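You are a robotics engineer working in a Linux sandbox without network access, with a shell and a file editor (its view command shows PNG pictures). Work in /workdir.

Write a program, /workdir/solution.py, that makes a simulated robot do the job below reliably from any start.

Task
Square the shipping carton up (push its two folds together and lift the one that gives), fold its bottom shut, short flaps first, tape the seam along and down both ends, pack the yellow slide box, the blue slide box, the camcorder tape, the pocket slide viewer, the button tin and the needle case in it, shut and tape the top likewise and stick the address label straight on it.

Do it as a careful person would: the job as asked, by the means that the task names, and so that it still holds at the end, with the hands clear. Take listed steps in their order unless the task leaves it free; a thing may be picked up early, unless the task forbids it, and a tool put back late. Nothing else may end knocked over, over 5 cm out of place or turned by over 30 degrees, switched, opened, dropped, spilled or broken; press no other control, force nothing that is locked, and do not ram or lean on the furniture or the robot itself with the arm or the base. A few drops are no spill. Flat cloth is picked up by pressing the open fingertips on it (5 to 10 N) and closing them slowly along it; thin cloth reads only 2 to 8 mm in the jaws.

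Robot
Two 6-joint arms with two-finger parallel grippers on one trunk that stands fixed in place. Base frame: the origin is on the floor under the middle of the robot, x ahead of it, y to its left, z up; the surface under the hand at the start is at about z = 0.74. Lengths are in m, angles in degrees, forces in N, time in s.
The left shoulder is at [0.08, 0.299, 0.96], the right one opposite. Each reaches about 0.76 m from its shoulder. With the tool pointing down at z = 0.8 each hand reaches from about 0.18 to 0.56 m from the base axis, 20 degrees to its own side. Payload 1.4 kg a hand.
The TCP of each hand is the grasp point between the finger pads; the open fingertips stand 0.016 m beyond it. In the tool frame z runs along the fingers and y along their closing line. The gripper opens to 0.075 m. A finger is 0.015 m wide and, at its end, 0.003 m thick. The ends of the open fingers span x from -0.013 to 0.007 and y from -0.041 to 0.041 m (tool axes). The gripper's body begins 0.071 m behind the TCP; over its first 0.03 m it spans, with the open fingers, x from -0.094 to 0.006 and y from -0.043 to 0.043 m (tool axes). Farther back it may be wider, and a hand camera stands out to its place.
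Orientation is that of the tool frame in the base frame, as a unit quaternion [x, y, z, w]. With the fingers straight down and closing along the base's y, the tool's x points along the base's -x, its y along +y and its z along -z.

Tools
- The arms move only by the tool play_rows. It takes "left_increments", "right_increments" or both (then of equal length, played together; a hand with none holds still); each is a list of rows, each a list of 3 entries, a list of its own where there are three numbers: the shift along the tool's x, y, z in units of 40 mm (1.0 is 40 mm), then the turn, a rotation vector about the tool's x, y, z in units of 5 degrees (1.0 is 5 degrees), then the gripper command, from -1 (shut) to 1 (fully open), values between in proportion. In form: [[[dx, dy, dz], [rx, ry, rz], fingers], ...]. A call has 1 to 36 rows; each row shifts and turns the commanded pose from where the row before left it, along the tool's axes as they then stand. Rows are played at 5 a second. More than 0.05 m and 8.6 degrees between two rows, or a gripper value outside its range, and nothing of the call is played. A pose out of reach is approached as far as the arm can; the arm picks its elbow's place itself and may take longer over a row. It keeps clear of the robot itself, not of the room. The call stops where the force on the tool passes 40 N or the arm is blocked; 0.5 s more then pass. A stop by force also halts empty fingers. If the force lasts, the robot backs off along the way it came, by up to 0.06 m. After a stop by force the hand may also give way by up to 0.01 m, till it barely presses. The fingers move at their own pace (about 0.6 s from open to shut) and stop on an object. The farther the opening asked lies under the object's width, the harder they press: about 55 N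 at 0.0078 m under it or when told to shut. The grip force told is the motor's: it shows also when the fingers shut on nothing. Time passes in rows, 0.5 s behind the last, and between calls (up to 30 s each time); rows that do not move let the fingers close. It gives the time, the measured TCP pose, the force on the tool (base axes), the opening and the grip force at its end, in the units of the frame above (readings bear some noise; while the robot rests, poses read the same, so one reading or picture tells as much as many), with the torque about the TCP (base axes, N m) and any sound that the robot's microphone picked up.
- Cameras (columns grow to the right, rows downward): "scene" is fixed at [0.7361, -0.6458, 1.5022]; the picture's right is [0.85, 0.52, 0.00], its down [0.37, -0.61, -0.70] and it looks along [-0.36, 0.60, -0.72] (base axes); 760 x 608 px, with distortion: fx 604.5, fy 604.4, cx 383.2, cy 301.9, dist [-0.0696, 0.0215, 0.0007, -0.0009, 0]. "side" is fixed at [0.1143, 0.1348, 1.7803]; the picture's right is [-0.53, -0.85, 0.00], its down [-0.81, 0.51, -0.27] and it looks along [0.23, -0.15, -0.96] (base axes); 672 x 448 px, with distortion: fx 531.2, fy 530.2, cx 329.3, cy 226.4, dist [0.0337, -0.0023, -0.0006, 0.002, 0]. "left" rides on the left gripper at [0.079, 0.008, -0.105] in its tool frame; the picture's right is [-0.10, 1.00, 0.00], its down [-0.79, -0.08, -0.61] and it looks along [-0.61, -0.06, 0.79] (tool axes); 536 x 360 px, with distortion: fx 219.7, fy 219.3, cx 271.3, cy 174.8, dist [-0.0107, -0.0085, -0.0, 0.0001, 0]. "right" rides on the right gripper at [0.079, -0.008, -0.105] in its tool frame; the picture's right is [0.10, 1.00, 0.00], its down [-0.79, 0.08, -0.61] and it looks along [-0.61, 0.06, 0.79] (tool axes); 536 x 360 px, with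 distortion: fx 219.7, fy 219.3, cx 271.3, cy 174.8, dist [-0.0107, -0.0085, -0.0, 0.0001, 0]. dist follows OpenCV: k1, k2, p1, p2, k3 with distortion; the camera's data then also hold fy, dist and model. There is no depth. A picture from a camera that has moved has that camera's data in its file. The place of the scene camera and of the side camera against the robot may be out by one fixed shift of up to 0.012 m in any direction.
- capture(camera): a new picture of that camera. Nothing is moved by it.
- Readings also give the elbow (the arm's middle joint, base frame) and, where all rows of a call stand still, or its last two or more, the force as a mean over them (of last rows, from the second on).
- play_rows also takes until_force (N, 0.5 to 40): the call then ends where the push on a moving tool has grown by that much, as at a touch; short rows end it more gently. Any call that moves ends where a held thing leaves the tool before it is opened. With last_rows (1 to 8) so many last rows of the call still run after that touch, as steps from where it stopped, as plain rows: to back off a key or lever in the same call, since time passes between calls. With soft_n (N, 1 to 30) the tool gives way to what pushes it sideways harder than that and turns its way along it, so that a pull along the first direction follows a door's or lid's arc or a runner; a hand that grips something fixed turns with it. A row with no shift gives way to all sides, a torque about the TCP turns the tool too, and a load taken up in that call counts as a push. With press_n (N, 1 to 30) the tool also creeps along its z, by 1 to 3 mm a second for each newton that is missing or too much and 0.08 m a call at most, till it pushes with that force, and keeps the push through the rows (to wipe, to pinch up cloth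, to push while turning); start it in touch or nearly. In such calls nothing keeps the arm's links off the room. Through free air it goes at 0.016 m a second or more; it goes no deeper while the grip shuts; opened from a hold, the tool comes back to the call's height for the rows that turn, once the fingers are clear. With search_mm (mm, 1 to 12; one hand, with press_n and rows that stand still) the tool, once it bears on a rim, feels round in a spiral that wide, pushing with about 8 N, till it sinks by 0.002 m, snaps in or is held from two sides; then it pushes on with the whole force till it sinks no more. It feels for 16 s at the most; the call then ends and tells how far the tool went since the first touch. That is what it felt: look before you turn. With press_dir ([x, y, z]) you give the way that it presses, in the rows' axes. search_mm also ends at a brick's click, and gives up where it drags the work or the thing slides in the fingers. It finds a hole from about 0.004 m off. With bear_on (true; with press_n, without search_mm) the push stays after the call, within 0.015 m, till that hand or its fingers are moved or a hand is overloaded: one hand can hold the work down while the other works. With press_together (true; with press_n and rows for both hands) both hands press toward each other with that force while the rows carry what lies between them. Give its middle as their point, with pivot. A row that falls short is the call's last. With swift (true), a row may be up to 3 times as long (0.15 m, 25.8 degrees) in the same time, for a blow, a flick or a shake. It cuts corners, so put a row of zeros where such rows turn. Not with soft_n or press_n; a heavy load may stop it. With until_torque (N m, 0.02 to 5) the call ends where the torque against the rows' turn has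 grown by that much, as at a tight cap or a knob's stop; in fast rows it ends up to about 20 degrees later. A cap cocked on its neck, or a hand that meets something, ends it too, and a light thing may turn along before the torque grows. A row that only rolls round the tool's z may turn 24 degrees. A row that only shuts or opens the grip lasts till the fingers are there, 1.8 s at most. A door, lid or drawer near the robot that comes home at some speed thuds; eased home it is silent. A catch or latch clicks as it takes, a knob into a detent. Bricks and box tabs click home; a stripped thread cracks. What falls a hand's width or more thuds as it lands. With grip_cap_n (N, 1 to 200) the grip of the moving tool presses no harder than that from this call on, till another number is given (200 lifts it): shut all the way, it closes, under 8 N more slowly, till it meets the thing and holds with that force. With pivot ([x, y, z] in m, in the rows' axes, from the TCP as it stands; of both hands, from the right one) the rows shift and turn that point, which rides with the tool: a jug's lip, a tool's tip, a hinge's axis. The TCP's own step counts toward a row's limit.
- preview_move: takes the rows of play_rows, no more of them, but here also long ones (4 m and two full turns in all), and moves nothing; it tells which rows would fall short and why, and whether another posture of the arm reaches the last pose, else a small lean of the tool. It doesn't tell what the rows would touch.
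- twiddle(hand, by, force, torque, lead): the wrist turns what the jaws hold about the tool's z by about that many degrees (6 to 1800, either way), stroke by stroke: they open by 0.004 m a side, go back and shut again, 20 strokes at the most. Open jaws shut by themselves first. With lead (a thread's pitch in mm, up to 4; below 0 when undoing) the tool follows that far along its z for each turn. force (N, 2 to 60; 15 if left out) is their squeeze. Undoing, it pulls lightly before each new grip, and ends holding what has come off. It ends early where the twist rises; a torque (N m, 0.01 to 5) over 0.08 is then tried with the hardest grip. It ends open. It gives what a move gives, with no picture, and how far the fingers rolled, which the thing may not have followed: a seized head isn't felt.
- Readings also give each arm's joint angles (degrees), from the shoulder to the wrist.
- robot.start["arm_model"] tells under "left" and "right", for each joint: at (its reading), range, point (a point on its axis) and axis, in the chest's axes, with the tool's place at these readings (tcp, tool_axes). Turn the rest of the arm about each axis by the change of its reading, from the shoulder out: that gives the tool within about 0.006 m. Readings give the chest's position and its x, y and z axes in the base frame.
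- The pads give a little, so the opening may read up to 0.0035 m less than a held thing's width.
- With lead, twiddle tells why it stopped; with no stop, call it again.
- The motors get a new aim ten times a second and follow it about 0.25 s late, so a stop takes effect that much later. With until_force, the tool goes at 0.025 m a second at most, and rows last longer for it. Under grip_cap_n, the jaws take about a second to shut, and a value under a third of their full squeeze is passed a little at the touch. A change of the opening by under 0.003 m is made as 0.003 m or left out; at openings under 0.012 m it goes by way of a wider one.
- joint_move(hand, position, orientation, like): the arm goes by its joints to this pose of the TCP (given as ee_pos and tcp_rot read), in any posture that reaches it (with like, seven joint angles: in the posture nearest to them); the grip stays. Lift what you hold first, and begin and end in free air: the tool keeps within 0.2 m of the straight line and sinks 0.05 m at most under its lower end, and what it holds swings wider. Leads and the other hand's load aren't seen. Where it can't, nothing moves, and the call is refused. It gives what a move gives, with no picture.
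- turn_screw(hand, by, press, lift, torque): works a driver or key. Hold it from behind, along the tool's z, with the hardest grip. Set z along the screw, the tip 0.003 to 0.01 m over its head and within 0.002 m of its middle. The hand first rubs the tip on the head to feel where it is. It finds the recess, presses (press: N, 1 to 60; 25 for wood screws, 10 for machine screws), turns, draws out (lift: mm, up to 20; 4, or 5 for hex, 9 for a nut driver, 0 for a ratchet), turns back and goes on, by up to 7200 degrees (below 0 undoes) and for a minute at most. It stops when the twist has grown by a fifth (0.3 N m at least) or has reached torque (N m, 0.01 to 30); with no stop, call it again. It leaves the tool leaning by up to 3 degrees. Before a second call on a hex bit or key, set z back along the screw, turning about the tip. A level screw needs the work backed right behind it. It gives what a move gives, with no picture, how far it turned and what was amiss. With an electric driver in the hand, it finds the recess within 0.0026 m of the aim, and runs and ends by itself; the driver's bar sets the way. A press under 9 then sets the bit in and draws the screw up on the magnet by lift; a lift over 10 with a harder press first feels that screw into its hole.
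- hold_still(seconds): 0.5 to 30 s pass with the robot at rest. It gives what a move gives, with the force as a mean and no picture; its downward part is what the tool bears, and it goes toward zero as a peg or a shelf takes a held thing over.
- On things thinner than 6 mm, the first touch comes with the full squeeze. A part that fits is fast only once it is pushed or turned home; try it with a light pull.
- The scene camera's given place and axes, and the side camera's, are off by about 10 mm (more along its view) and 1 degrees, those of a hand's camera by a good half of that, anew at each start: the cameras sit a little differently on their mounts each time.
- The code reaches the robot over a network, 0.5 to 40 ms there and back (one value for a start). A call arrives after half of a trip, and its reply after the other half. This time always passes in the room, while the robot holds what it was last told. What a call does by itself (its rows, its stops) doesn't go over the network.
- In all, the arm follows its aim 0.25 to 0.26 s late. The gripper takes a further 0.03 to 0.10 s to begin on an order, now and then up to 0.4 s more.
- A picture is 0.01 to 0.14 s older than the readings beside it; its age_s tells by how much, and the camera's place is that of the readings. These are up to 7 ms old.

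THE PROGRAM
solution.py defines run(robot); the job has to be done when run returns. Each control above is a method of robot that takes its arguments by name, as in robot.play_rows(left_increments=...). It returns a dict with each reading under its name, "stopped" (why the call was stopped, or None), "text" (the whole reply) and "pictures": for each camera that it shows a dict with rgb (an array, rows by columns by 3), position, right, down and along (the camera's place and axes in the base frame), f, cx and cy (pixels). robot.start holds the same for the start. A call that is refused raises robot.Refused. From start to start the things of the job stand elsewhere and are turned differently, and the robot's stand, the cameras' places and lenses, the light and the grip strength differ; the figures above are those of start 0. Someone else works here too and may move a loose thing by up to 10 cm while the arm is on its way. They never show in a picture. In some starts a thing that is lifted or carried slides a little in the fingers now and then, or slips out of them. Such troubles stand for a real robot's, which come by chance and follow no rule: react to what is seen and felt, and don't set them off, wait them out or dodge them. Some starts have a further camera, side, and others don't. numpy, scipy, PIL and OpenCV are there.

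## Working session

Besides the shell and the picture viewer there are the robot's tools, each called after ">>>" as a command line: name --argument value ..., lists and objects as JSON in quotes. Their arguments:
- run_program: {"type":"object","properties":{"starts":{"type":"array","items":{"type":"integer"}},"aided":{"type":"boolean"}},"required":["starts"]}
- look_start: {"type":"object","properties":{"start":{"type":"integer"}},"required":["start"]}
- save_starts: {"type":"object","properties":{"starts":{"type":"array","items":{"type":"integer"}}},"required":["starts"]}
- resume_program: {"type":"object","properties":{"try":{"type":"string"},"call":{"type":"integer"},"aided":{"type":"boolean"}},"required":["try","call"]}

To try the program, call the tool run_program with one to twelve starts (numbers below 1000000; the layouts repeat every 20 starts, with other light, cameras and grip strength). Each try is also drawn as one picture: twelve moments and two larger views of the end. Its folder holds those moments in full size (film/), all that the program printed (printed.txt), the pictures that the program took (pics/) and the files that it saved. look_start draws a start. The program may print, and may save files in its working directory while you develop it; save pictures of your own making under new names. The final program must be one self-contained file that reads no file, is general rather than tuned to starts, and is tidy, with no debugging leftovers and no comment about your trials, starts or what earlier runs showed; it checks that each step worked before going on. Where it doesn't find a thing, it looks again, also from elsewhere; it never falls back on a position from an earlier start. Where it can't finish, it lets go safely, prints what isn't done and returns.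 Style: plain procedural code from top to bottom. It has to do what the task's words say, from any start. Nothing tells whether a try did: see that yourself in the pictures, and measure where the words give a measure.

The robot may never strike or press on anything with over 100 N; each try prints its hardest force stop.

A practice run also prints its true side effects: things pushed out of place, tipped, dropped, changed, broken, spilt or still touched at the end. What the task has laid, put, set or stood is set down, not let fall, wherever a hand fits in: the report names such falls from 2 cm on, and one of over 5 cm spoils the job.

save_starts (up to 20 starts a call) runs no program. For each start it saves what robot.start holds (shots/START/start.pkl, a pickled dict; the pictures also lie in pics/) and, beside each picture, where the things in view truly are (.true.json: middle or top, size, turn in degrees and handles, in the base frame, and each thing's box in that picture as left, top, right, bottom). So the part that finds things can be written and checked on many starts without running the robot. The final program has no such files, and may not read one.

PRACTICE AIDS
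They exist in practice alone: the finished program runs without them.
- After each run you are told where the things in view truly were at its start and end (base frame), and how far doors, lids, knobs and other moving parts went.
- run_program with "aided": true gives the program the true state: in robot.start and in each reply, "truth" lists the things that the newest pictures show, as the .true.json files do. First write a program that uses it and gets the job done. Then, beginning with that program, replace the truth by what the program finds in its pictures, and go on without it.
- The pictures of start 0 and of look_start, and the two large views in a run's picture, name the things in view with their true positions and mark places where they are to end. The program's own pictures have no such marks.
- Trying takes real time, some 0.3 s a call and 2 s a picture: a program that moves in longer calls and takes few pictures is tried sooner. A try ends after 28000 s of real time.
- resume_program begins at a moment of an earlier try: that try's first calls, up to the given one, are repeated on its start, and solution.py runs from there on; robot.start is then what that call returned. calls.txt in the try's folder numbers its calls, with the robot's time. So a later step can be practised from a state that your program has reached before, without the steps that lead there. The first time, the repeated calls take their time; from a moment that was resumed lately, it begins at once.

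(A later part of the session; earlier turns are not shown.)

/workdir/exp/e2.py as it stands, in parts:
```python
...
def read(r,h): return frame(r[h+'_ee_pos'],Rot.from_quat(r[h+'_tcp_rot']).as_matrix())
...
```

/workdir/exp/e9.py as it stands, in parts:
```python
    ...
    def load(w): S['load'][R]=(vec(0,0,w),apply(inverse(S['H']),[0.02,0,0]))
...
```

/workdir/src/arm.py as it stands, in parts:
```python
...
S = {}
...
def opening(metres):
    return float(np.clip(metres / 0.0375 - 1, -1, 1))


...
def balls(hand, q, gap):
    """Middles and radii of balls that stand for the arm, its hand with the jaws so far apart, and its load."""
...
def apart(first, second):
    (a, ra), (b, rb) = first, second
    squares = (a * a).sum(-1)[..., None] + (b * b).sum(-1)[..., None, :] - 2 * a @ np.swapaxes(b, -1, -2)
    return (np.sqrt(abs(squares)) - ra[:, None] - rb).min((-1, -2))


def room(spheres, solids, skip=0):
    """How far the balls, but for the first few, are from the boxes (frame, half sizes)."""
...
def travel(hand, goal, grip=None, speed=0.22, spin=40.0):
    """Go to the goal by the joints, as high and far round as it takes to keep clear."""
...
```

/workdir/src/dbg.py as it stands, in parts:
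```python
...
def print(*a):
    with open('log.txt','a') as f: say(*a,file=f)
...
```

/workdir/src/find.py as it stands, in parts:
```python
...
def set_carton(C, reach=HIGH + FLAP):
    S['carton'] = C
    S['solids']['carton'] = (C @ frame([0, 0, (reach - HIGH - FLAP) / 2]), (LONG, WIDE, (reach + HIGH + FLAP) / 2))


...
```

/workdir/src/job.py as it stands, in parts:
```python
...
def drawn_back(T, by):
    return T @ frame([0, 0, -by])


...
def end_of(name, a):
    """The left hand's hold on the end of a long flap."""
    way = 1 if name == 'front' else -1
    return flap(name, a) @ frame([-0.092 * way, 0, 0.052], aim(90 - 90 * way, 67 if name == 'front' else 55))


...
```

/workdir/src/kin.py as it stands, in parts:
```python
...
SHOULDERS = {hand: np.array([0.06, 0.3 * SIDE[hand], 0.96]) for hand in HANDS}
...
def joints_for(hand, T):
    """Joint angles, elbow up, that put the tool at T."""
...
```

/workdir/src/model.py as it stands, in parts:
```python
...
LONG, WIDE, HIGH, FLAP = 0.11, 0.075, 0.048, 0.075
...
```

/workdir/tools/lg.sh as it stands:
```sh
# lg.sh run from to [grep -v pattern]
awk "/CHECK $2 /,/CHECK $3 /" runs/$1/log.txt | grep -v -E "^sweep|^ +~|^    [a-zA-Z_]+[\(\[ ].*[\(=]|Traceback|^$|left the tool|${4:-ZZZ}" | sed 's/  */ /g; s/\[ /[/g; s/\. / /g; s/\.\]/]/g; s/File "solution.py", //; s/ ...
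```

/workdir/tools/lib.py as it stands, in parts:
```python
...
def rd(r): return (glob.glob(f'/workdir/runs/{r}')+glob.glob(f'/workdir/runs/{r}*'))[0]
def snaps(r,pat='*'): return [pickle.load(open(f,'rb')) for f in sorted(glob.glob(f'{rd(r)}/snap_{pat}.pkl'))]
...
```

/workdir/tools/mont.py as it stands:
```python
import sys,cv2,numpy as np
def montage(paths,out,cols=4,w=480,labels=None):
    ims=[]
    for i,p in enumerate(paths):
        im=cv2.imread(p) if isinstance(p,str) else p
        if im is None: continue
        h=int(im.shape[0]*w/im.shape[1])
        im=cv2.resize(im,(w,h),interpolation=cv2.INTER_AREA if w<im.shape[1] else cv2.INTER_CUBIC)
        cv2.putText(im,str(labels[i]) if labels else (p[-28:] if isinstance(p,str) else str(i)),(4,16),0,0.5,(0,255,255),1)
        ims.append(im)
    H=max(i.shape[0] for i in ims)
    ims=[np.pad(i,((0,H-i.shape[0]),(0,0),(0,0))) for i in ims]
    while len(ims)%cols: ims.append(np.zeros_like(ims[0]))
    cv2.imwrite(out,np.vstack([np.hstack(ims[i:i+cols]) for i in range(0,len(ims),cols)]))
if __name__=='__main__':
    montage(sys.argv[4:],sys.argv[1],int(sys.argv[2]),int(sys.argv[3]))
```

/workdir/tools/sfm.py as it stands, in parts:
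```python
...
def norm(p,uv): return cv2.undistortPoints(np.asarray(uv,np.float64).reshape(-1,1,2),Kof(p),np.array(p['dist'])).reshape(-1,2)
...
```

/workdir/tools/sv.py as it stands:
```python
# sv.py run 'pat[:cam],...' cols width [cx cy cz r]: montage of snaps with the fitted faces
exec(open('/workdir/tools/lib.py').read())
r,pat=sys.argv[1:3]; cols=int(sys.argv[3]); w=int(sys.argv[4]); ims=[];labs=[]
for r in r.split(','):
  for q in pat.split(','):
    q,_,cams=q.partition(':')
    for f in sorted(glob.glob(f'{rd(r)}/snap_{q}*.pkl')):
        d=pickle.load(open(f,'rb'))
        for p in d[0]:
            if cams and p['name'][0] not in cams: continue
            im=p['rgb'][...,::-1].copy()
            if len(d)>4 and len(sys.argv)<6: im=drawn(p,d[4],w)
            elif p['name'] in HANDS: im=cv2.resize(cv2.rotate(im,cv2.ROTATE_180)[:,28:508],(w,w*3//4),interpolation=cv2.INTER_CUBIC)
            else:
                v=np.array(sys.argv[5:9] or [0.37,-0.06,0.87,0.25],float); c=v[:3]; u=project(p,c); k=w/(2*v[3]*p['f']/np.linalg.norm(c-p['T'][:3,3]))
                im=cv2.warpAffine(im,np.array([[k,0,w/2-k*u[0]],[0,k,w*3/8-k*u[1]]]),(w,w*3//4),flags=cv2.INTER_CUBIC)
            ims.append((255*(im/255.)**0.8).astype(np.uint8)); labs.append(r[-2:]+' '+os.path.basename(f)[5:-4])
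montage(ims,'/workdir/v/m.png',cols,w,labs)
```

```bash
cd /workdir && sh tools/lg.sh 068_start8 packed none | cut -c1-260
```

```text
CHECK packed 622 t 71.5
80 carton [.311 -.068 .799] -57.0 by [-0 2 2] .3 th 91 [1 -1 -1 1] s.55 vs truth [-10 0 -0] 1.3 tilt 0 rbf=89
take | l [.221 -.066 .903] e[0 1 -1] f[1 -2 -3] w2.8 r [.279 -.301 1.058] e[3 -1 3] f[-1 -1 3] w.0
81 carton [.36 -.065 .799] -64.4 by [-10 0 -1] -2.4 th 91 [2 -2 4 0] s.59 vs truth [-7 1 -2] .3 tilt 1 bbf=90 lbf=89 lw=89
right a5 r60 F2.5 | l [.272 -.055 .903] e[-8 1 -1] f[4 -4 -5] w2.6 r [.357 -.187 .903] e[-1 3 3] f[0 1 1] w.0
82 right a29 r61 F5.5 [.438, -.033, .8] -65.0 90 bbf=90 lw=89 rtf=30 | l [.272 -.054 .903] e[-8 2 -1] f[5 -7 -5] w2.6 r [.346 -.164 .898] e[-1 4 2] f[-2 3 -1] w.0
right a51 r60 F5.5 | l [.272 -.055 .903] e[-8 2 -1] f[4 -6 -5] w2.6 r [.338 -.148 .884] e[-4 0 2] f[-1 3 -6] w.0
right a73 r60 F5.5 | l [.273 -.054 .903] e[-7 2 -1] f[4 -4 -5] w2.6 r [.333 -.138 .864] e[-12 -3 1] f[1 2 -7] w.0
right a95 r59 F5.5 | l [.272 -.055 .903] e[-8 1 -1] f[3 -2 -5] w2.6 r [.332 -.134 .842] e[-19 -7 0] f[2 0 -8] w.0
83 right a108 r58 F5.5 [.439, -.033, .8] -65.0 90 bbf=90 rbf=89 rtf=104 | l [.272 -.055 .903] e[-8 2 -1] f[2 0 -5] w2.6 r [.335 -.136 .829] e[-21 -9 -1] f[3 -1 -7] w.0
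84 carton [.362 -.066 .799] -64.6 by [2 -1 1] -.2 th 91 [3 58 3 -0] s.56 vs truth [-8 1 -1] .1 tilt 1 bbf=90 lw=89 rtf=59
take | l [.274 -.054 .903] e[-7 2 -1] f[2 -2 -3] w2.8 r [.329 -.176 .895] e[1 0 0] f[1 0 0] w3.1
left a6 r66 F2.5 | l [.293 .021 .909] e[6 -2 8] f[2 -4 -4] w.0 r [.327 -.177 .895] e[0 0 0] f[0 2 -2] w2.6
85 left a26 r62 F5.5 [.443, -.038, .799] -67.0 90 btf=-4 ltf=27 lw=89 rtf=59 | l [.303 .002 .9 ] e[5 2 5] f[3 -6 -5] w.0 r [.327 -.177 .895] e[0 0 0] f[-1 4 -2] w2.6
left a45 r60 F5.5 | l [.309 -.013 .889] e[2 1 5] f[3 -5 -6] w.0 r [.327 -.177 .895] e[0 0 0] f[-1 4 -2] w2.6
left a62 r60 F5.5 | l [.313 -.023 .875] e[-3 -1 6] f[3 -4 -8] w.0 r [.327 -.177 .895] e[0 0 0] f[0 2 -2] w2.6
left a76 r58 F5.5 | l [.315 -.027 .861] e[-5 -2 7] f[3 -2 -8] w.0 r [.327 -.177 .895] e[0 -1 0] f[0 1 -2] w2.6
86 left a99 r49 F5.5 [.443, -.038, .799] -67.0 90 bbf=90 btf=-5 lbf=89 ltf=105 lw=89 rtf=59 | l [.317 -.019 .838] e[-7 5 0] f[1 0 -7] w.0 r [.327 -.177 .895] e[0 -1 0] f[1 0 -2] w2.6
87 carton [.366 -.067 .799] -65.1 by [3 -1 1] -.5 th 91 [58 58 -6 1] s.63 vs truth [-7 3 -0] 1.4 tilt 0 btf=-5 ltf=60 lw=89 rtf=59
take | l [.259 -.015 .898] e[0 0 -1] f[0 0 1] w2.8 r [.328 -.177 .895] e[1 0 0] f[1 0 0] w2.8
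CHECK shorts2 682 t 77.8
88 carton [.366 -.071 .799] -66.7 by [-0 -4 -0] -1.6 th 91 [60 59 0 -0] s.65 vs truth [-8 -0 -0] .6 tilt 0 btf=-2 lbf=89 ltf=60 lw=89 rtf=59
89 iron [.444, -.04, .799] -67.0 90 fbf=90 lbf=89 ltf=88 lw=89 | l [.258 -.015 .898] e[-1 0 -1] f[1 0 1] w2.6 r [.383 -.064 .851] e[1 2 4] f[0 2 -6] w.0
90 front46 [.444, -.041, .799] -68.0 90 btf=43 fbf=90 lbf=89 ltf=88 lw=89 | l [.289 0 .884] e[-5 2 1] f[0 9 -2] w2.8 r [.383 -.064 .851] e[0 3 4] f[0 1 -6] w.0
CHECK started2 697 t 789.1
91 carton [.411 -.052 .799] -55.9 by [-24 -2 -1] -4.9 th 90 [89 89 45 -1] s.60 vs truth [-9 3 -0] 1.0 tilt 0 btf=46 lbf=89 ltf=86 lw=89 rtf=86
92 front46 [.48, -.009, .799] -58.0 90 btf=44 lbf=89 ltf=86 lw=89 rtf=86 | l [.32 .007 .883] e[-9 4 0] f[-2 8 -5] w2.6 r [.408 -.125 .926] e[1 0 3] f[3 1 -5] w.0
93 front72 [.479, -.007, .8] -58.0 90 btf=70 lbf=89 ltf=88 lw=89 rtf=88 | l [.329 .014 .865] e[-9 5 2] f[-2 9 -7] w2.6 r [.408 -.125 .926] e[1 0 3] f[3 1 -5] w.0
94 shared [.479, -.007, .799] -58.0 90 btf=73 lbf=89 ltf=88 lw=89 rtf=88 | l [.33 .014 .861] e[-9 5 -2] f[-2 9 -3] w2.8 r [.415 -.097 .864] e[-3 -1 2] f[4 2 -19] w.0
95 alone [.476, .004, .799] -59.0 90 btf=80 ltf=89 lw=89 rtf=89 | l [.323 .061 .865] e[-4 -7 -5] f[-3 12 1] w18.0 r [.409 -.086 .858] e[-8 11 -4] f[2 -1 -15] w.0
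96 carton [.4 -.031 .799] -58.2 by [-11 22 -2] -2.3 th 90 [89 90 85 -1] s.63 vs truth [-10 5 -0] 1.2 tilt 0 btf=85 lbf=89 ltf=89 lw=89 rtf=89
 STOP 716 stopped in row 5 (right hand): the force on the tool passed its limit at 74 N (the readings are from after the stop); the commanded pose is now the measured one |  thud
take | l [.418 .091 .9 ] e[4 2 1] f[1 1 0] w.0 r [.431 -.086 .859] e[12 10 10] f[1 0 -18] w.0
 line 1677, in run
 line 1669, in s_folded2
 line 1268, in fold_long
 line 999, in take_flap
 line 126, in require
<run_path>.Failed: the hand did not get hold of a flap
97 failed [.496, .0, .799] -63.0 90 btf=85 ltf=89 lw=89 rtf=89 | l [.418 .091 .9 ] e[4 2 1] f[1 1 0] w.0 r [.431 -.086 .859] e[12 10 10] f[1 0 -18] w.0
```

```bash
cd /workdir && cat tools/lib.py | head -40; python3 tools/sv.py 068_start8 '096:sl,097' 3 520 0.40 0.0 0.87 0.3; sed -n 712,720p runs/068_start8/calls.txt
```

```text
import sys,pickle,glob,os,json
sys.path.insert(0,'/workdir/tools')
from mont import montage
for _p in ['kin','arm','see','model','find','job']:
    if os.path.exists(f'/workdir/src/{_p}.py'): exec(compile(open(f'/workdir/src/{_p}.py').read(),_p+'.py','exec'))
np.set_printoptions(precision=3,suppress=True,linewidth=200)
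def rd(r): return (glob.glob(f'/workdir/runs/{r}')+glob.glob(f'/workdir/runs/{r}*'))[0]
def snaps(r,pat='*'): return [pickle.load(open(f,'rb')) for f in sorted(glob.glob(f'{rd(r)}/snap_{pat}.pkl'))]
def plan(p,x0,x1,y0,y1,z,step,tick=0.02,T=np.eye(4)):
    im=sample(p,apply(T,grid(x0,x1,y0,y1,z,step)))[...,::-1].copy()
    for x in np.arange(np.ceil(x0/tick)*tick,x1,tick):
        cv2.putText(im,'%d'%round(x*1000),(0,int((x1-x)/step)+4),0,0.4,(255,0,0),1)
        for y in np.arange(np.ceil(y0/tick)*tick,y1,tick):
            cv2.circle(im,(int(round((y1-y)/step)),int(round((x1-x)/step))),1,(255,255,0),-1)
    for y in np.arange(np.ceil(y0/tick)*tick,y1,tick): cv2.putText(im,'%d'%round(y*1000),(int((y1-y)/step)-12,10),0,0.4,(255,0,0),1)
    return im
def survey_of(r):
    st,n=pickle.load(open(rd(r)+'/ck_cal.pkl','rb')); S.update(st); S.setdefault('things',{})
    pics=pickle.load(open(rd(r)+'/survey.pkl','rb'))
    if isinstance(pics,tuple):
        pics=pics[0]; S['mount'].update(S['fixed'])
        for p in pics: p['joints']={h:p['q'] if h==p['name'] else joints_for(h,PARK[h]) for h in HANDS}; p['gaps']=dict.fromkeys(HANDS,0.075)
    return pics
def tri(obs):
    H=np.zeros((3,3)); g=np.zeros(3)
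    for p,uv in obs:
        r=p['T'][:3,:3]@bearings(p,uv)[0]; A=np.eye(3)-np.outer(r,r); H+=A; g+=A@p['T'][:3,3]
    return np.linalg.solve(H,g)
def cloud(pics):
    F=[features(p,S['free'].get(p['name'],np.full(p['rgb'].shape[:2],255,np.uint8))) for p in pics]; out=[]
    for i in range(len(pics)):
        for j in range(i):
            A,B=pics[i]['T'],pics[j]['T']; a,b=matches(F[i],F[j],A,B)
            if len(a)==0: continue
            ra,rb=a@A[:3,:3].T,b@B[:3,:3].T; d=B[:3,3]-A[:3,3]; c=(ra*rb).sum(1)
            s=(ra@d-c*(rb@d))/(1-c*c); t=(c*(ra@d)-rb@d)/(1-c*c); P=A[:3,3]+ra*s[:,None]; Q=B[:3,3]+rb*t[:,None]
            k=(c<0.96)&(np.linalg.norm(P-Q,axis=1)<0.002); out.append(np.c_[(P+Q)[k]/2,np.tile([i,j],(k.sum(),1))])
    return np.vstack(out)
def truth_of(i):
    T={}
712 803.3 s capture
713 804.6 s play_rows
714 804.6 s capture
715 804.7 s capture
716 806.5 s play_rows
717 809.0 s play_rows
718 809.8 s play_rows
719 810.5 s play_rows
720 811.2 s play_rows
```

View /workdir/v/m.png

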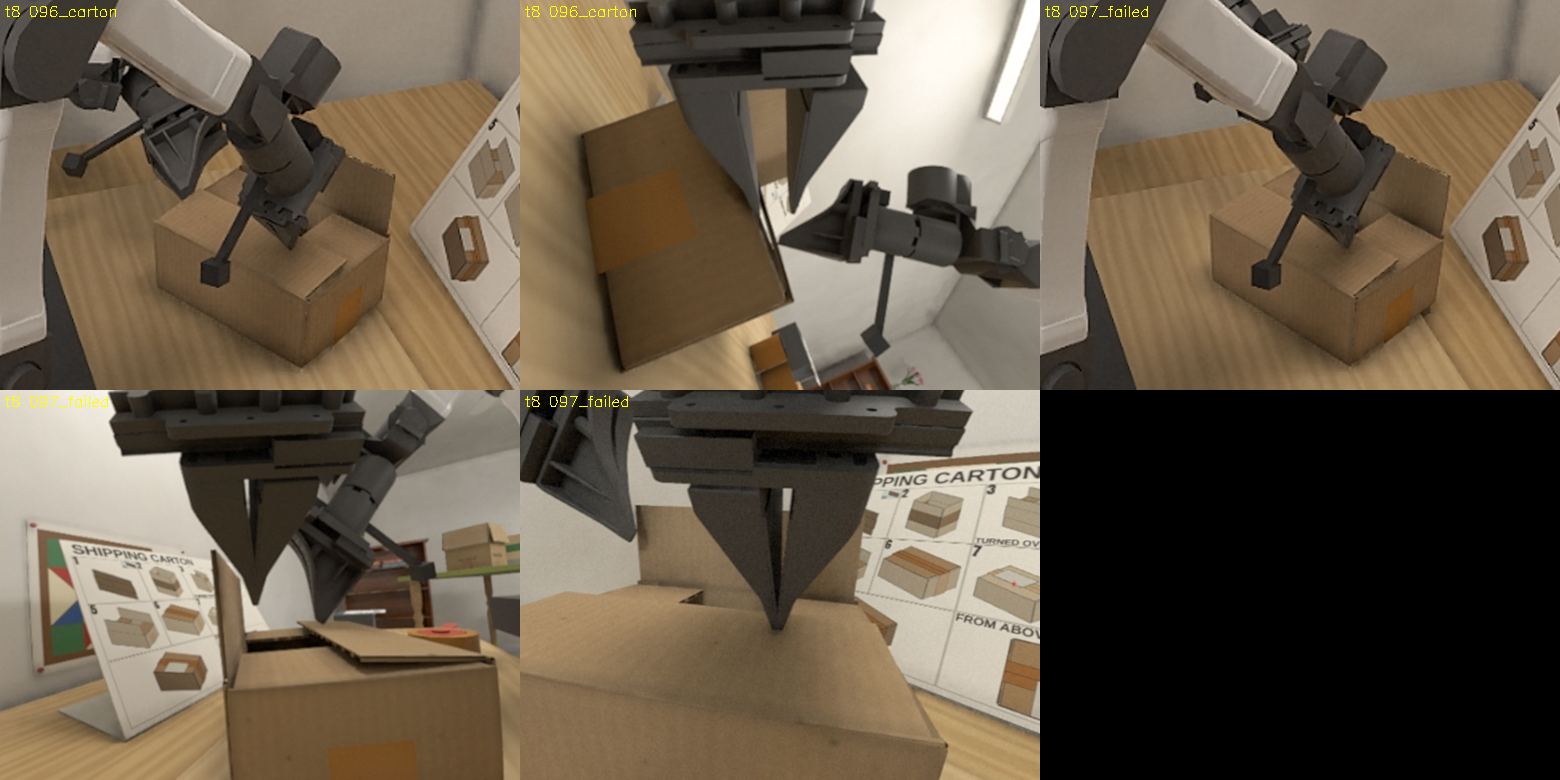

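```bash
cd /workdir && cat > /tmp/a1.py <<'E'
exec(open('/workdir/tools/lib.py').read())
st,n=pickle.load(open(rd('068_start8')+'/ck_started2.pkl','rb')); S.update(st); SHOULDERS.update(st['shoulders'])
d=snaps('068_start8','096*')[0]
S['reply']=d[3]; S.update(d[5]); S['goal']=dict(d[2]); set_carton(S['carton'],HIGH+FLAP)
def go(hand,path,grip,**k):
    prev=S['goal'][hand]
    other=balls('right',joints_for('right',S['goal']['right']),0)
    for T in [prev]+list(path):
        q=joints_for(hand,T); b=balls(hand,q,0.04)
        D=np.linalg.norm(b[0][:,None]-other[0],axis=2)-b[1][:,None]-other[1]
        print(T[:3,3],q.round(),'apart %.0f'%(apart(b,other)*1000),np.unravel_index(D.argmin(),D.shape),'carton %.0f'%(1000*room(b,[S['solids']['carton']])))
travel('left',drawn_back(end_of('back',0),0.06),opening(0.04))
print(joints_for('right',S['goal']['right']))
E
python3 /tmp/a1.py; sh tools/lg.sh 068_start1 started2 none | cut -c1-900
```

```text
[0.323 0.062 0.862] [-15.  37.  61. -78. -61. -60.] apart 133 (np.int64(0), np.int64(14)) carton -8
[0.354 0.053 0.927] [-15.  24.  55. -67. -61. -60.] apart 95 (np.int64(0), np.int64(20)) carton -21
[0.369 0.049 1.003] [-15.  11.  50. -57. -61. -60.] apart 81 (np.int64(1), np.int64(20)) carton 45
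[0.379 0.052 1.014] [-15.   6.  48. -46. -57. -49.] apart 85 (np.int64(1), np.int64(20)) carton 60
[0.386 0.057 1.026] [-15.   1.  46. -36. -54. -38.] apart 94 (np.int64(1), np.int64(20)) carton 78
[0.389 0.065 1.038] [-15.  -4.  43. -26. -50. -27.] apart 104 (np.int64(0), np.int64(20)) carton 97
[0.388 0.076 1.05 ] [-15.  -9.  41. -15. -47. -16.] apart 117 (np.int64(0), np.int64(20)) carton 111
[0.393 0.086 1.019] [-15.  -8.  42. -11. -44.  -5.] apart 111 (np.int64(0), np.int64(20)) carton 82
[0.395 0.099 0.989] [-15.  -7.  43.  -6. -40.   6.] apart 118 (np.int64(0), np.int64(20)) carton 53
[0.393 0.114 0.96 ] [-16.  -6.  43.  -1. -37.  17.] apart 135 (np.int64(0), np.int64(20)) carton 30
[0.389 0.13  0.933] [-16.  -4.  44.   4. -34.  28.] apart 160 (np.int64(0), np.int64(20)) carton 19
[29.706 13.998 30.36  10.922  4.693 -2.911]

CHECK started2 623 t 743.2
84 carton [.421 -.054 .799] -54.8 by [-14 -4 -1] -3.8 th 92 [87 88 44 0] s.62 vs truth [-2 11 -0] 1.0 tilt 0 btf=44 lbf=89 ltf=84 lw=87 rtf=88
85 front46 [.484, -.016, .799] -57.0 90 btf=43 lbf=89 ltf=84 lw=87 rtf=88 | l [.337 -.003 .884] e[-1 -3 1] f[-2 5 -4] w2.7 r [.404 -.116 .916] e[-2 9 -6] f[0 -2 0] w.0
86 front72 [.484, -.016, .799] -57.0 90 btf=67 lbf=89 ltf=87 lw=87 rtf=89 | l [.347 .004 .865] e[0 -3 2] f[0 2 -4] w2.7 r [.404 -.116 .916] e[-2 9 -6] f[0 -2 0] w.0
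87 shared [.484, -.016, .799] -57.0 90 btf=68 lbf=89 ltf=87 lw=87 rtf=89 | l [.349 .005 .865] e[1 -2 1] f[0 1 3] w2.7 r [.422 -.102 .867] e[-6 -4 4] f[1 -1 -14] w.0
88 alone [.487, -.014, .799] -59.0 90 btf=83 ltf=89 lw=87 rtf=89 | l [.333 .063 .869] e[-1 -1 -1] f[-1 2 1] w17.7 r [.422 -.097 .855] e[-5 1 -8] f[-2 -4 -7] w.0
89 carton [.422 -.047 .799] -57.5 by [1 7 -2] -2.7 th 93 [91 91 93 -0] s.71 vs truth [-3 12 -0] 1.2 tilt 0 bbf=89 btf=90 ltf=90 lw=87 rtf=90
take | l [.434 .077 .898] e[2 1 -1] f[1 -1 -1] w2.4 r [.423 -.097 .85 ] e[-6 0 1] f[0 -2 -14] w.0
90 back46 [.485, -.01, .799] -57.0 90 btf=90 ftf=46 ltf=90 lw=87 rtf=90 | l [.399 .057 .884] e[-2 1 1] f[-5 3 -2] w2.4 r [.423 -.094 .85 ] e[-6 3 1] f[0 -2 -14] w.0
91 back72 [.485, -.009, .799] -57.0 90 btf=90 ftf=72 ltf=90 lw=87 rtf=90 | l [.387 .051 .859] e[-3 1 -4] f[-4 2 -6] w2.4 r [.423 -.094 .85 ] e[-6 3 1] f[0 -2 -14] w.0
92 back40 [.485, -.009, .799] -57.0 90 btf=90 ftf=41 ltf=90 lw=87 rtf=90 | l [.402 .061 .886] e[-2 3 -1] f[-2 1 -1] w2.4 r [.423 -.094 .85 ] e[-6 3 1] f[0 -2 -14] w.0
93 carton [.419 -.048 .799] -57.3 by [-3 -1 0] .2 th 93 [89 89 55 41] s.60 vs truth [-3 10 0] 1.1 tilt 0 btf=52 ftf=40 lbf=89 ltf=88 lw=87 rtf=88
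94 seam [.484, -.013, .799] -58.0 90 btf=90 ftf=88 lbf=89 ltf=90 lw=87 | l [.377 .015 .849] e[-1 1 1] f[1 -1 -25] w73.5 r [.276 -.3 1.047] e[-1 0 -8] f[-3 -2 8] w.0
95 carton [.419 -.048 .799] -57.7 by [0 0 -1] -.4 th 93 [89 88 91 91] s.54 vs truth [-3 10 0] .8 tilt 0 btf=90 ftf=88 lbf=89 ltf=90 lw=87
CHECK folded2 671 t 797.3
96 tape gun [.255 -.366 .783] 66 [.85 .73] vs truth [10 4 5] 2 tilt 0
97 tape gun [.583 -.292 .976] 99 [.83] vs truth [6 15 -4] -8 tilt 93
 slid [1 -0 4] [-5.4 .3]
98 carton [.415 -.047 .799] -56.9 by [-4 1 1] .8 th 93 [90 90 92 92] s.61 vs truth [-7 11 0] 1.3 tilt 0 btf=90 ftf=89 lbf=89 ltf=90 lw=87
CHECK gun1 690 t 821.4 |  rip |  [124 5 5] [-5.8 .4 -3.9] |  [124 3 8] [-5.4 -2 -3.7] |  rip |  [124 2 21] [-4.9 -2.8 -2.6] |  [124 1 31] [-4.6 -3.9 -1.9] |  [124 -0 42] [-4.4 -4.8 -1.5] |  [119 -2 54] [-.4 -3.8 -1.9] |  [127 0 68] [.1 .3 -5.5] |  [112 -4 62] [0 .2 -4.5] |  [126 -20 31] [-1.3 -1.7 -3.6] |  [125 -5 44] [-3.7 -.1 -3.1] |  rip |  [46 -6 63] [.2 -1.4 -3.5] |  [60 -4 63] [.6 -1 -4.2] |  [51 -2 64] [.7 .1 -4.7] |  [35 -2 63] [1.1 -1.7 -2.6]
99 cells [.483, -.012, .799] -58.0 90 btf=90 ftf=90 lbf=89 ltf=90 lw=87 | l [.375 .014 .849] e[-3 -1 1] f[1 -1 -25] w74.1 r [.433 -.077 .862] e[-1 -1 1] f[-1 -2 -3] w21.9
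100 edge [.483, -.012, .799] -58.0 90 btf=90 fbf=90 ftf=90 lbf=89 ltf=89 lw=87 | l [.426 .029 .851] e[1 -3 2] f[0 0 -18] w.0 r [.433 -.077 .863] e[-1 -1 2] f[0 -1 -3] w21.9 |  [18 -2 64] [1.5 -3.6 -.4] |  snap |  [1 -5 64] [.9 -3.4 .2] |  [-16 1 62] [.5 -1.8 -.6] |  [-32 0 61] [.5 -.8 .2] |  [-51 2 62] [.6 -.3 1.3] |  [-68 3 62] [.9 .5 .6] |  [-78 3 64] [1.4 1.1 .3] |  [-89 -0 67] [1.2 1 0 ] | TXT 719 right hand out of reach, approached as far as the arm can: row 2 (row 2: the arm would meet the other arm; short by .004 m and .0 degrees) |  [-97 1 68] [0 -.5 .6] | TXT 720 right hand out of reach, approached as far as the arm can: row 1 (row 1: the arm would meet the other arm; short by .02 m and 1.0 degrees) | TXT 721 right hand out of reach, approached as far as the arm can: row 1 (row 1: the arm would meet the other arm; short by .032 m and 1.0 degrees) |  [-97 2 69] [-2.3 -2.7 7.2] | 
101 wall2 [.483, -.012, .799] -58.0 90 btf=90 fbf=90 ftf=90 lbf=89 ltf=90 lw=87 | l [.427 .03 .851] e[2 -2 2] f[0 0 -18] w.0 r [.362 .034 .857] e[15 -23 56] f[-1 -3 -12] w21.9 |  rip |  [-82 4 59] [.2 -2.9 -13.4] |  [-76 10 61] [-2.1 -4.8 -11.8] |  [-75 18 62] [-3.7 -6.4 -1.6] | TXT 736 right hand out of reach, approached as far as the arm can: row 6 (row 6: the arm would meet the other arm; short by .007 m and 1.0 degrees) |  rip | TXT 737 right hand out of reach, approached as far as the arm can: row 1 (row 1: the arm would meet the other arm; short by .023 m and 2.0 degrees)
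CHECK taped1 739 t 869.0 |  snap
102 tape gun [.271 -.373 .881] 68 [.85] vs truth [9 4 -0] 1 tilt 9
 slid [0 -0 -3] [-2.4 .5]
 STOP 745 stopped in row 2 (right hand): the force on the tool passed its limit at 46 N (the readings are from after the stop); the commanded pose is now the measured one
103 carton [.42 -.05 .799] -57.0 by [5 -3 1] -.1 th 93 [89 88 89 93] s.57 vs truth [-2 9 0] 1.2 tilt 0 btf=90 ltf=90 rtf=90
CHECK taped2 749 t 889.3
104 address label [.415 -.371 .821] 1 [.91 .66] vs truth [4 13 -3] 1 tilt 0
105 label [.483, -.013, .799] -58.0 90 bbf=90 btf=90 rtf=90 | l [.277 .299 1.057] e[0 -1 2] f[0 0 -1] w75.0 r [.376 -.379 .818] e[1 0 -1] f[5 -3 -6] w39.9
106 pinched [.483, -.013, .799] -58.0 90 bbf=90 btf=90 rtf=90 | l [.277 .299 1.057] e[0 -1 2] f[0 0 -1] w75.0 r [.383 -.377 .843] e[5 1 8] f[5 -3 -6] w.3
107 peeled [.483, -.013, .799] -58.0 90 btf=90 ftf=90 rtf=90 | l [.277 .299 1.057] e[0 -1 2] f[0 0 -1] w75.0 r [.42 -.376 .957] e[-6 1 6] f[4 -3 -5] w.3
108 carton [.417 -.049 .799] -57.9 by [-3 1 -0] -.9 th 93 [90 84 89 89] s.63 vs truth [-3 9 -0] 1.4 tilt 0 bbf=90 btf=90 ftf=90 ltf=90 rtf=90
109 over [.482, -.013, .799] -59.0 90 bbf=90 btf=90 ftf=90 ltf=90 rtf=90 | l [.277 .299 1.057] e[0 -1 2] f[0 0 -1] w75.0 r [.433 -.065 .942] e[-1 0 -3] f[-2 -4 2] w.3
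110 laid [.482, -.013, .799] -59.0 90 bbf=90 btf=90 ftf=90 ltf=90 rtf=90 | l [.277 .299 1.057] e[0 -1 2] f[0 0 -1] w75.0 r [.451 -.083 .871] e[5 0 9] f[-1 -3 2] w.3
111 out [.482, -.013, .799] -59.0 90 btf=90 fbf=90 ftf=90 ltf=90 lw=87 rtf=90 | l [.414 -.037 .852] e[5 -1 3] f[0 -2 -14] w.0 r [.472 -.127 .922] e[0 -1 12] f[-2 -2 2] w12.3
112 pressed [.482, -.013, .799] -59.0 90 btf=90 ftf=90 ltf=90 lw=87 rtf=90 | l [.414 -.037 .851] e[5 -1 2] f[0 -2 -14] w.0 r [.444 -.086 .85 ] e[-2 -3 0] f[-2 -2 -4] w.0
113 stuck [.482, -.013, .799] -59.0 90 btf=90 ftf=90 ltf=90 lw=87 rtf=90 | l [.414 -.037 .91 ] e[6 -1 1] f[-2 1 3] w.0 r [.444 -.083 .92 ] e[-1 1 10] f[-3 -4 5] w.0
CHECK label 793 t 933.2
114 tape gun [.282 -.347 .779] 68 [.87 .75] vs truth [7 4 1] 2 tilt 0
115 tape gun [.282 -.347 .779] 68 [.79 .76] vs truth [7 4 1] 2 tilt 0
CHECK home 814 t 959.9
```

```bash
cd /workdir && sh tools/lg.sh 068_start14 folded2 none | cut -c1-1100 | head -24;  sh tools/lg.sh 068_start10 cal none | cut -c1-300 | tail -16
```

```text
CHECK folded2 661 t 769.2
96 tape gun [.256 -.377 .776] 65 [.81 .73] vs truth [8 -1 -2] 1 tilt 0
97 tape gun [.6 -.297 .977] 129 [.84] vs truth [8 13 -2] 18 tilt 93
 slid [3 0 7] [1.9 0 ]
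98 carton [.417 -.054 .799] -54.5 by [-7 7 1] .1 th 90 [92 90 92 88] s.57 vs truth [-6 10 0] .5 tilt 0 bbf=90 btf=90 ftf=88 lbf=89 ltf=90 lw=89
CHECK gun1 682 t 793.8 |  rip |  [129 1 2] [-6.6 2 -3.3] |  [129 1 5] [-6 -2.1 -1.1] |  rip |  [129 4 26] [-5.3 -4 .2] |  rip |  [129 3 32] [-5.5 -3.1 -1.2] |  [128 2 43] [-5.5 -3.1 -2.2] |  [122 -3 56] [-1.3 -1.9 -2.5] |  [122 -1 63] [.3 -.3 -4 ] |  [113 -2 63] [.3 -.8 -3 ] |  rip |  [113 -2 62] [0 -.6 -7.1] |  [99 1 62] [.1 -.9 -6.7] |  rip |  [89 1 62] [.3 -2.2 -5.9] |  [72 0 62] [.3 -2.2 -6 ] |  rip |  [54 -1 62] [.4 -2.2 -6 ] |  [35 0 62] [.3 -1.2 -7 ]
99 cells [.485, -.02, .799] -55.0 90 bbf=90 btf=90 ftf=89 lbf=89 ltf=90 lw=89 | l [.369 .004 .85 ] e[-10 4 2] f[0 0 -22] w74.4 r [.438 -.083 .861] e[0 0 0] f[-1 -1 -7] w21.6
100 edge [.485, -.02, .799] -55.0 90 bbf=90 btf=90 fbf=90 ftf=89 lbf=89 ltf=90 lw=89 rtf=90 | l [.425 .024 .852] e[0 -1 3] f[0 -1 -20] w.0 r [.437 -.082 .861] e[-1 1 0] f[-2 -2 -6] w21.6 |  rip |  [18 -3 62] [1 -3.9 -4.1] |  [6 -1 63] [-0 -12.3 3.6] |  rip |  [-12 4 63] [-.5 -5.9 -1.4] |  rip |  [-25 1 62] [-.9 -3.5 -1.9] |  rip |  [-43 -1 61] [-.9 -2.4 -2.3] |  [-58 -2 61] [-1.2 -1.5 -1.8] |  rip |  [-74 -1 61] [-1.1 -1.4 -1.6] |  [-88 1 61] [-.8 -1.5 -2.2] |  [-105 1 61] [-1 -1.9 -2.1] |  [-117 2 68] [-1.3 -2.7 2.7] |  [-129 1 58] [-1 -2 2.1] |  [-129 1 47] [-.8 -1.4 1.4] |  snap, rip |  [-123 -6 37] [2 .2 1.1] |  [-121 -5 34] [5.6 .8 1.3] |  [-121 -3 34] [6.1 1.7 1.2] |  [-121 0 32] [5.9 1.7 1.3] |  rip |  [-122 1 22] [5.8 1.5 1.3] |  [-122 2 11] [5.7 1.1 .9] |  rip |  [-122 2 4] [5.6 .7 .6]
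101 wall2 [.486, -.02, .799] -55.0 90 bbf=90 btf=90 fbf=90 ftf=89 lbf=89 ltf=89 lw=89 rtf=89 | l [.426 .024 .852] e[1 -1 3] f[0 -1 -20] w.0 r [.348 .046 .803] e[3 -1 2] f[4 -4 1] w21.6 |  snap, rip |  [-121 0 -6] [6.3 1.4 -.8] |  snap |  [-120 -1 -1] [6.2 1.3 -.8] |  [-123 -1 2] [6.4 1.4 -1 ]
CHECK taped1 731 t 84.8
102 tape gun [.256 -.374 .921] 66 [.82] vs truth [9 2 -0] 1 tilt 2
 slid [1 1 -3] [-.4 .1]
103 carton [.428 -.059 .799] -53.7 by [11 -4 2] .8 th 90 [92 89 87 87] s.56 vs truth [4 7 0] 1.0 tilt 0 bbf=90 btf=90 ltf=89 rbf=89 rtf=89
CHECK taped2 741 t 86.9
104 address label [.43 -.448 .822] 2 [.93 .68] vs truth [9 9 -2] 2 tilt 0
105 label [.496, -.022, .799] -53.0 90 bbf=90 btf=90 rbf=89 rtf=89 | l [.277 .3 1.053] e[0 0 -2] f[-1 0 1] w75.2 r [.398 -.454 .817] e[9 1 -3] f[1 0 -1] w39.6
106 pinched [.496, -.022, .799] -53.0 90 bbf=90 btf=90 lw=89 rbf=89 rtf=89 | l [.277 .3 1.053] e[0 0 -2] f[-1 0 1] w75.2 r [.405 -.452 .847] e[13 3 10] f[-1 0 -1] w.0
107 peeled [.496, -.022, .799] -53.0 90 btf=90 ltf=89 lw=89 rbf=89 rtf=89 | l [.277 .3 1.053] e[0 0 -2] f[-1 0 1] w75.2 r [.434 -.451 .957] e[-6 3 5] f[-9 5 8] w.0
108 carton [.439 -.064 .799] -52.1 by [10 -5 -2] 1.6 th 90 [92 90 90 90] s.60 vs truth [3 5 0] .9 tilt 0 bbf=90 btf=90 ftf=89 ltf=89 lw=89 rbf=89 rtf=89
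109 over [.496, -.022, .799] -53.0 90 bbf=90 btf=90 fbf=90 ftf=89 ltf=89 rbf=89 rtf=89 | l [.277 .3 1.053] e[0 0 -2] f[-1 0 1] w75.2 r [.458 -.079 .946] e[1 0 1] f[-3 -4 -1] w.0
110 laid [.496, -.022, .799] -53.0 90 bbf=90 btf=90 fbf=90 ftf=89 ltf=89 rbf=89 rtf=89 | l [.277 .3 1.053] e[0 0 -2] f[-1 0 1] w75.2 r [.471 -.092 .873] e[0 3 11] f[-3 -4 -1] w.0
111 out [.496, -.023, .799] -53.0 90 bbf=90 btf=90 fbf=90 ftf=89 lbf=89 ltf=89 lw=89 rtf=89 | l [.43 -.055 .854] e[0 -3 5] f[1 -2 -16] w.0 r [.493 -.134 .914] e[-9 1 4] f[-2 -2 -1] w12.0
112 pressed [.496, -.023, .799] -53.0 90 btf=90 fbf=90 ftf=89 ltf=89 lw=89 rbf=89 rtf=89 | l [.43 -.055 .853] e[0 -3 4] f[1 -2 -16] w.0 r [.463 -.095 .851] e[-8 0 1] f[-1 -2 -8] w.0
6 pick None None None lw=2 | l [.487 .107 .749] e[0 -1 1] f[0 0 -1] w56.2 r [.296 -.288 1.063] e[0 0 0] f[0 0 2] w74.9
7 blue slide box [.684 .008 .762] 95 [.52 .22] vs truth [217 -410 -2] 1 tilt 0
8 blue slide box [.453 .431 .76 ] 95 [.9 .81] vs truth [-14 13 -4] 1 tilt 0
9 camcorder tape [.667 .17 .761] 94 [.61 .35] vs truth [432 -284 6] 10 tilt 9
 line 1677, in run
 line 1654, in s_clear
 line 1448, in clear_bench
 hold, G = pick(name), S['things'][name]
 line 1415, in pick
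 line 985, in hover
 line 416, in travel
 for k in np.linspace(p, q, int(abs(q - p).max() / 14) + 2)[1:]], grip, speed=speed, spin=spin)
 line 315, in go
 line 257, in move
<run_path>.Failed: the left arm cannot reach a pose on its way (joints [-8 79 -76 89 8 -103])
10 failed None None None lw=2 | l [.486 .109 .82 ] e[1 2 2] f[0 0 -2] w74.9 r [.296 -.288 1.063] e[0 0 0] f[0 0 2] w74.9
```

```bash
cd /workdir && ls runs/068_start14 | grep snap | tail -22 | tr '\n' ' '; grep -n "CHECK taped \|CHECK taped2" -B2 runs/068_start{14,1,8}/log.txt | grep carton | cut -c1-60
```

```text
snap_089_carton.pkl snap_090_back46.pkl snap_091_back72.pkl snap_092_back40.pkl snap_094_seam.pkl snap_096_gun.pkl snap_097_gun.pkl snap_099_cells.pkl snap_100_edge.pkl snap_101_wall2.pkl snap_102_gun.pkl snap_103_carton.pkl snap_104_label.pkl snap_105_label.pkl snap_106_pinched.pkl snap_107_peeled.pkl snap_109_over.pkl snap_110_laid.pkl snap_111_out.pkl snap_112_pressed.pkl snap_113_stuck.pkl snap_114_gun.pkl runs/068_start14/log.txt-169-41 carton [ 0.423 -0.08   0.873
runs/068_start14/log.txt-356-103 carton [ 0.428 -0.059  0.79
runs/068_start1/log.txt-171-42 carton [ 0.418 -0.073  0.873]
runs/068_start1/log.txt-358-103 carton [ 0.42  -0.05   0.799
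runs/068_start8/log.txt-176-49 carton [ 0.416 -0.065  0.873]
```

```bash
cd /workdir && head -24 runs/068_start10/log.txt | cut -c1-170; python3 tools/sv.py 068_start10 '005,009' 2 700
```

```text
(np.int64(7038), np.float64(0.2788715245695982), array([ 0.085, -0.118, -0.158, -0.199,  0.462,  0.199, -0.316,  0.115]))
-1 yellow slide box [ 0.496 -0.005  0.758] 119 [0.87 0.84] vs truth [ 1. 16. -6.] 1 tilt 0
-1 blue slide box [0.482 0.129 0.758] 95 [0.9  0.81] vs truth [-3. 14. -6.] 1 tilt 0
-1 camcorder tape [0.483 0.129 0.763] 95 [0.76 0.81] vs truth [ 248. -325.    8.] 11 tilt 9
-1 needle case [0.32  0.389 0.757] 11 [0.87 0.79] vs truth [-10.   8.  -2.] 1 tilt 0
-1 button tin [0.213 0.359 0.763] -40 [0.86 0.84] vs truth [-10.   4.   1.] -41 tilt 0
-1 pocket slide viewer [0.218 0.272 0.766] -87 [0.86 0.73] vs truth [-6.  5.  0.] 2 tilt 0
-1 tape gun [ 0.363 -0.262  0.773] 8 [0.88 0.82] vs truth [10. 12. -5.] 2 tilt 0
-1 address label [ 0.439 -0.399  0.817] 3 [0.93 0.7 ] vs truth [17. 16. -7.] 2 tilt 0
0 flat [ 0.309  0.093 -0.002] 3 [0.33] vs truth [   1.   10. -753.] 2 tilt 0
cpu 25.314985436999997
CHECK cal 51 t 67.5
1 yellow slide box [ 0.499 -0.004  0.755] 120 [0.67 0.77] vs truth [ 4. 17. -9.] 2 tilt 0
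2 pick None None None bw=178 rw=2
      l [ 0.515 -0.026  0.746] e[ 5 -3  2] f[0 0 0] w54.2 r [ 0.296 -0.288  1.063] e[0 0 0] f[0 0 2] w74.9
3 yellow slide box [0.577 0.202 0.766] 90 [0.33 0.3 ] vs truth [167. -96.   2.] -30 tilt 0
4 yellow slide box [0.4   0.309 0.762] 122 [0.89 0.8 ] vs truth [-10.  11.  -2.] 2 tilt 0
5 blue slide box [0.484 0.13  0.756] 96 [0.87 0.73] vs truth [-1. 15. -8.] 2 tilt 0
6 pick None None None bw=178 lw=2
      l [0.487 0.107 0.749] e[ 0 -1  1] f[ 0  0 -1] w56.2 r [ 0.296 -0.288  1.063] e[0 0 0] f[0 0 2] w74.9
7 blue slide box [0.684 0.008 0.762] 95 [0.52 0.22] vs truth [ 217. -410.   -2.] 1 tilt 0
8 blue slide box [0.453 0.431 0.76 ] 95 [0.9  0.81] vs truth [-14.  13.  -4.] 1 tilt 0
9 camcorder tape [0.667 0.17  0.761] 94 [0.61 0.35] vs truth [ 432. -284.    6.] 10 tilt 9
Traceback (most recent call last):
```

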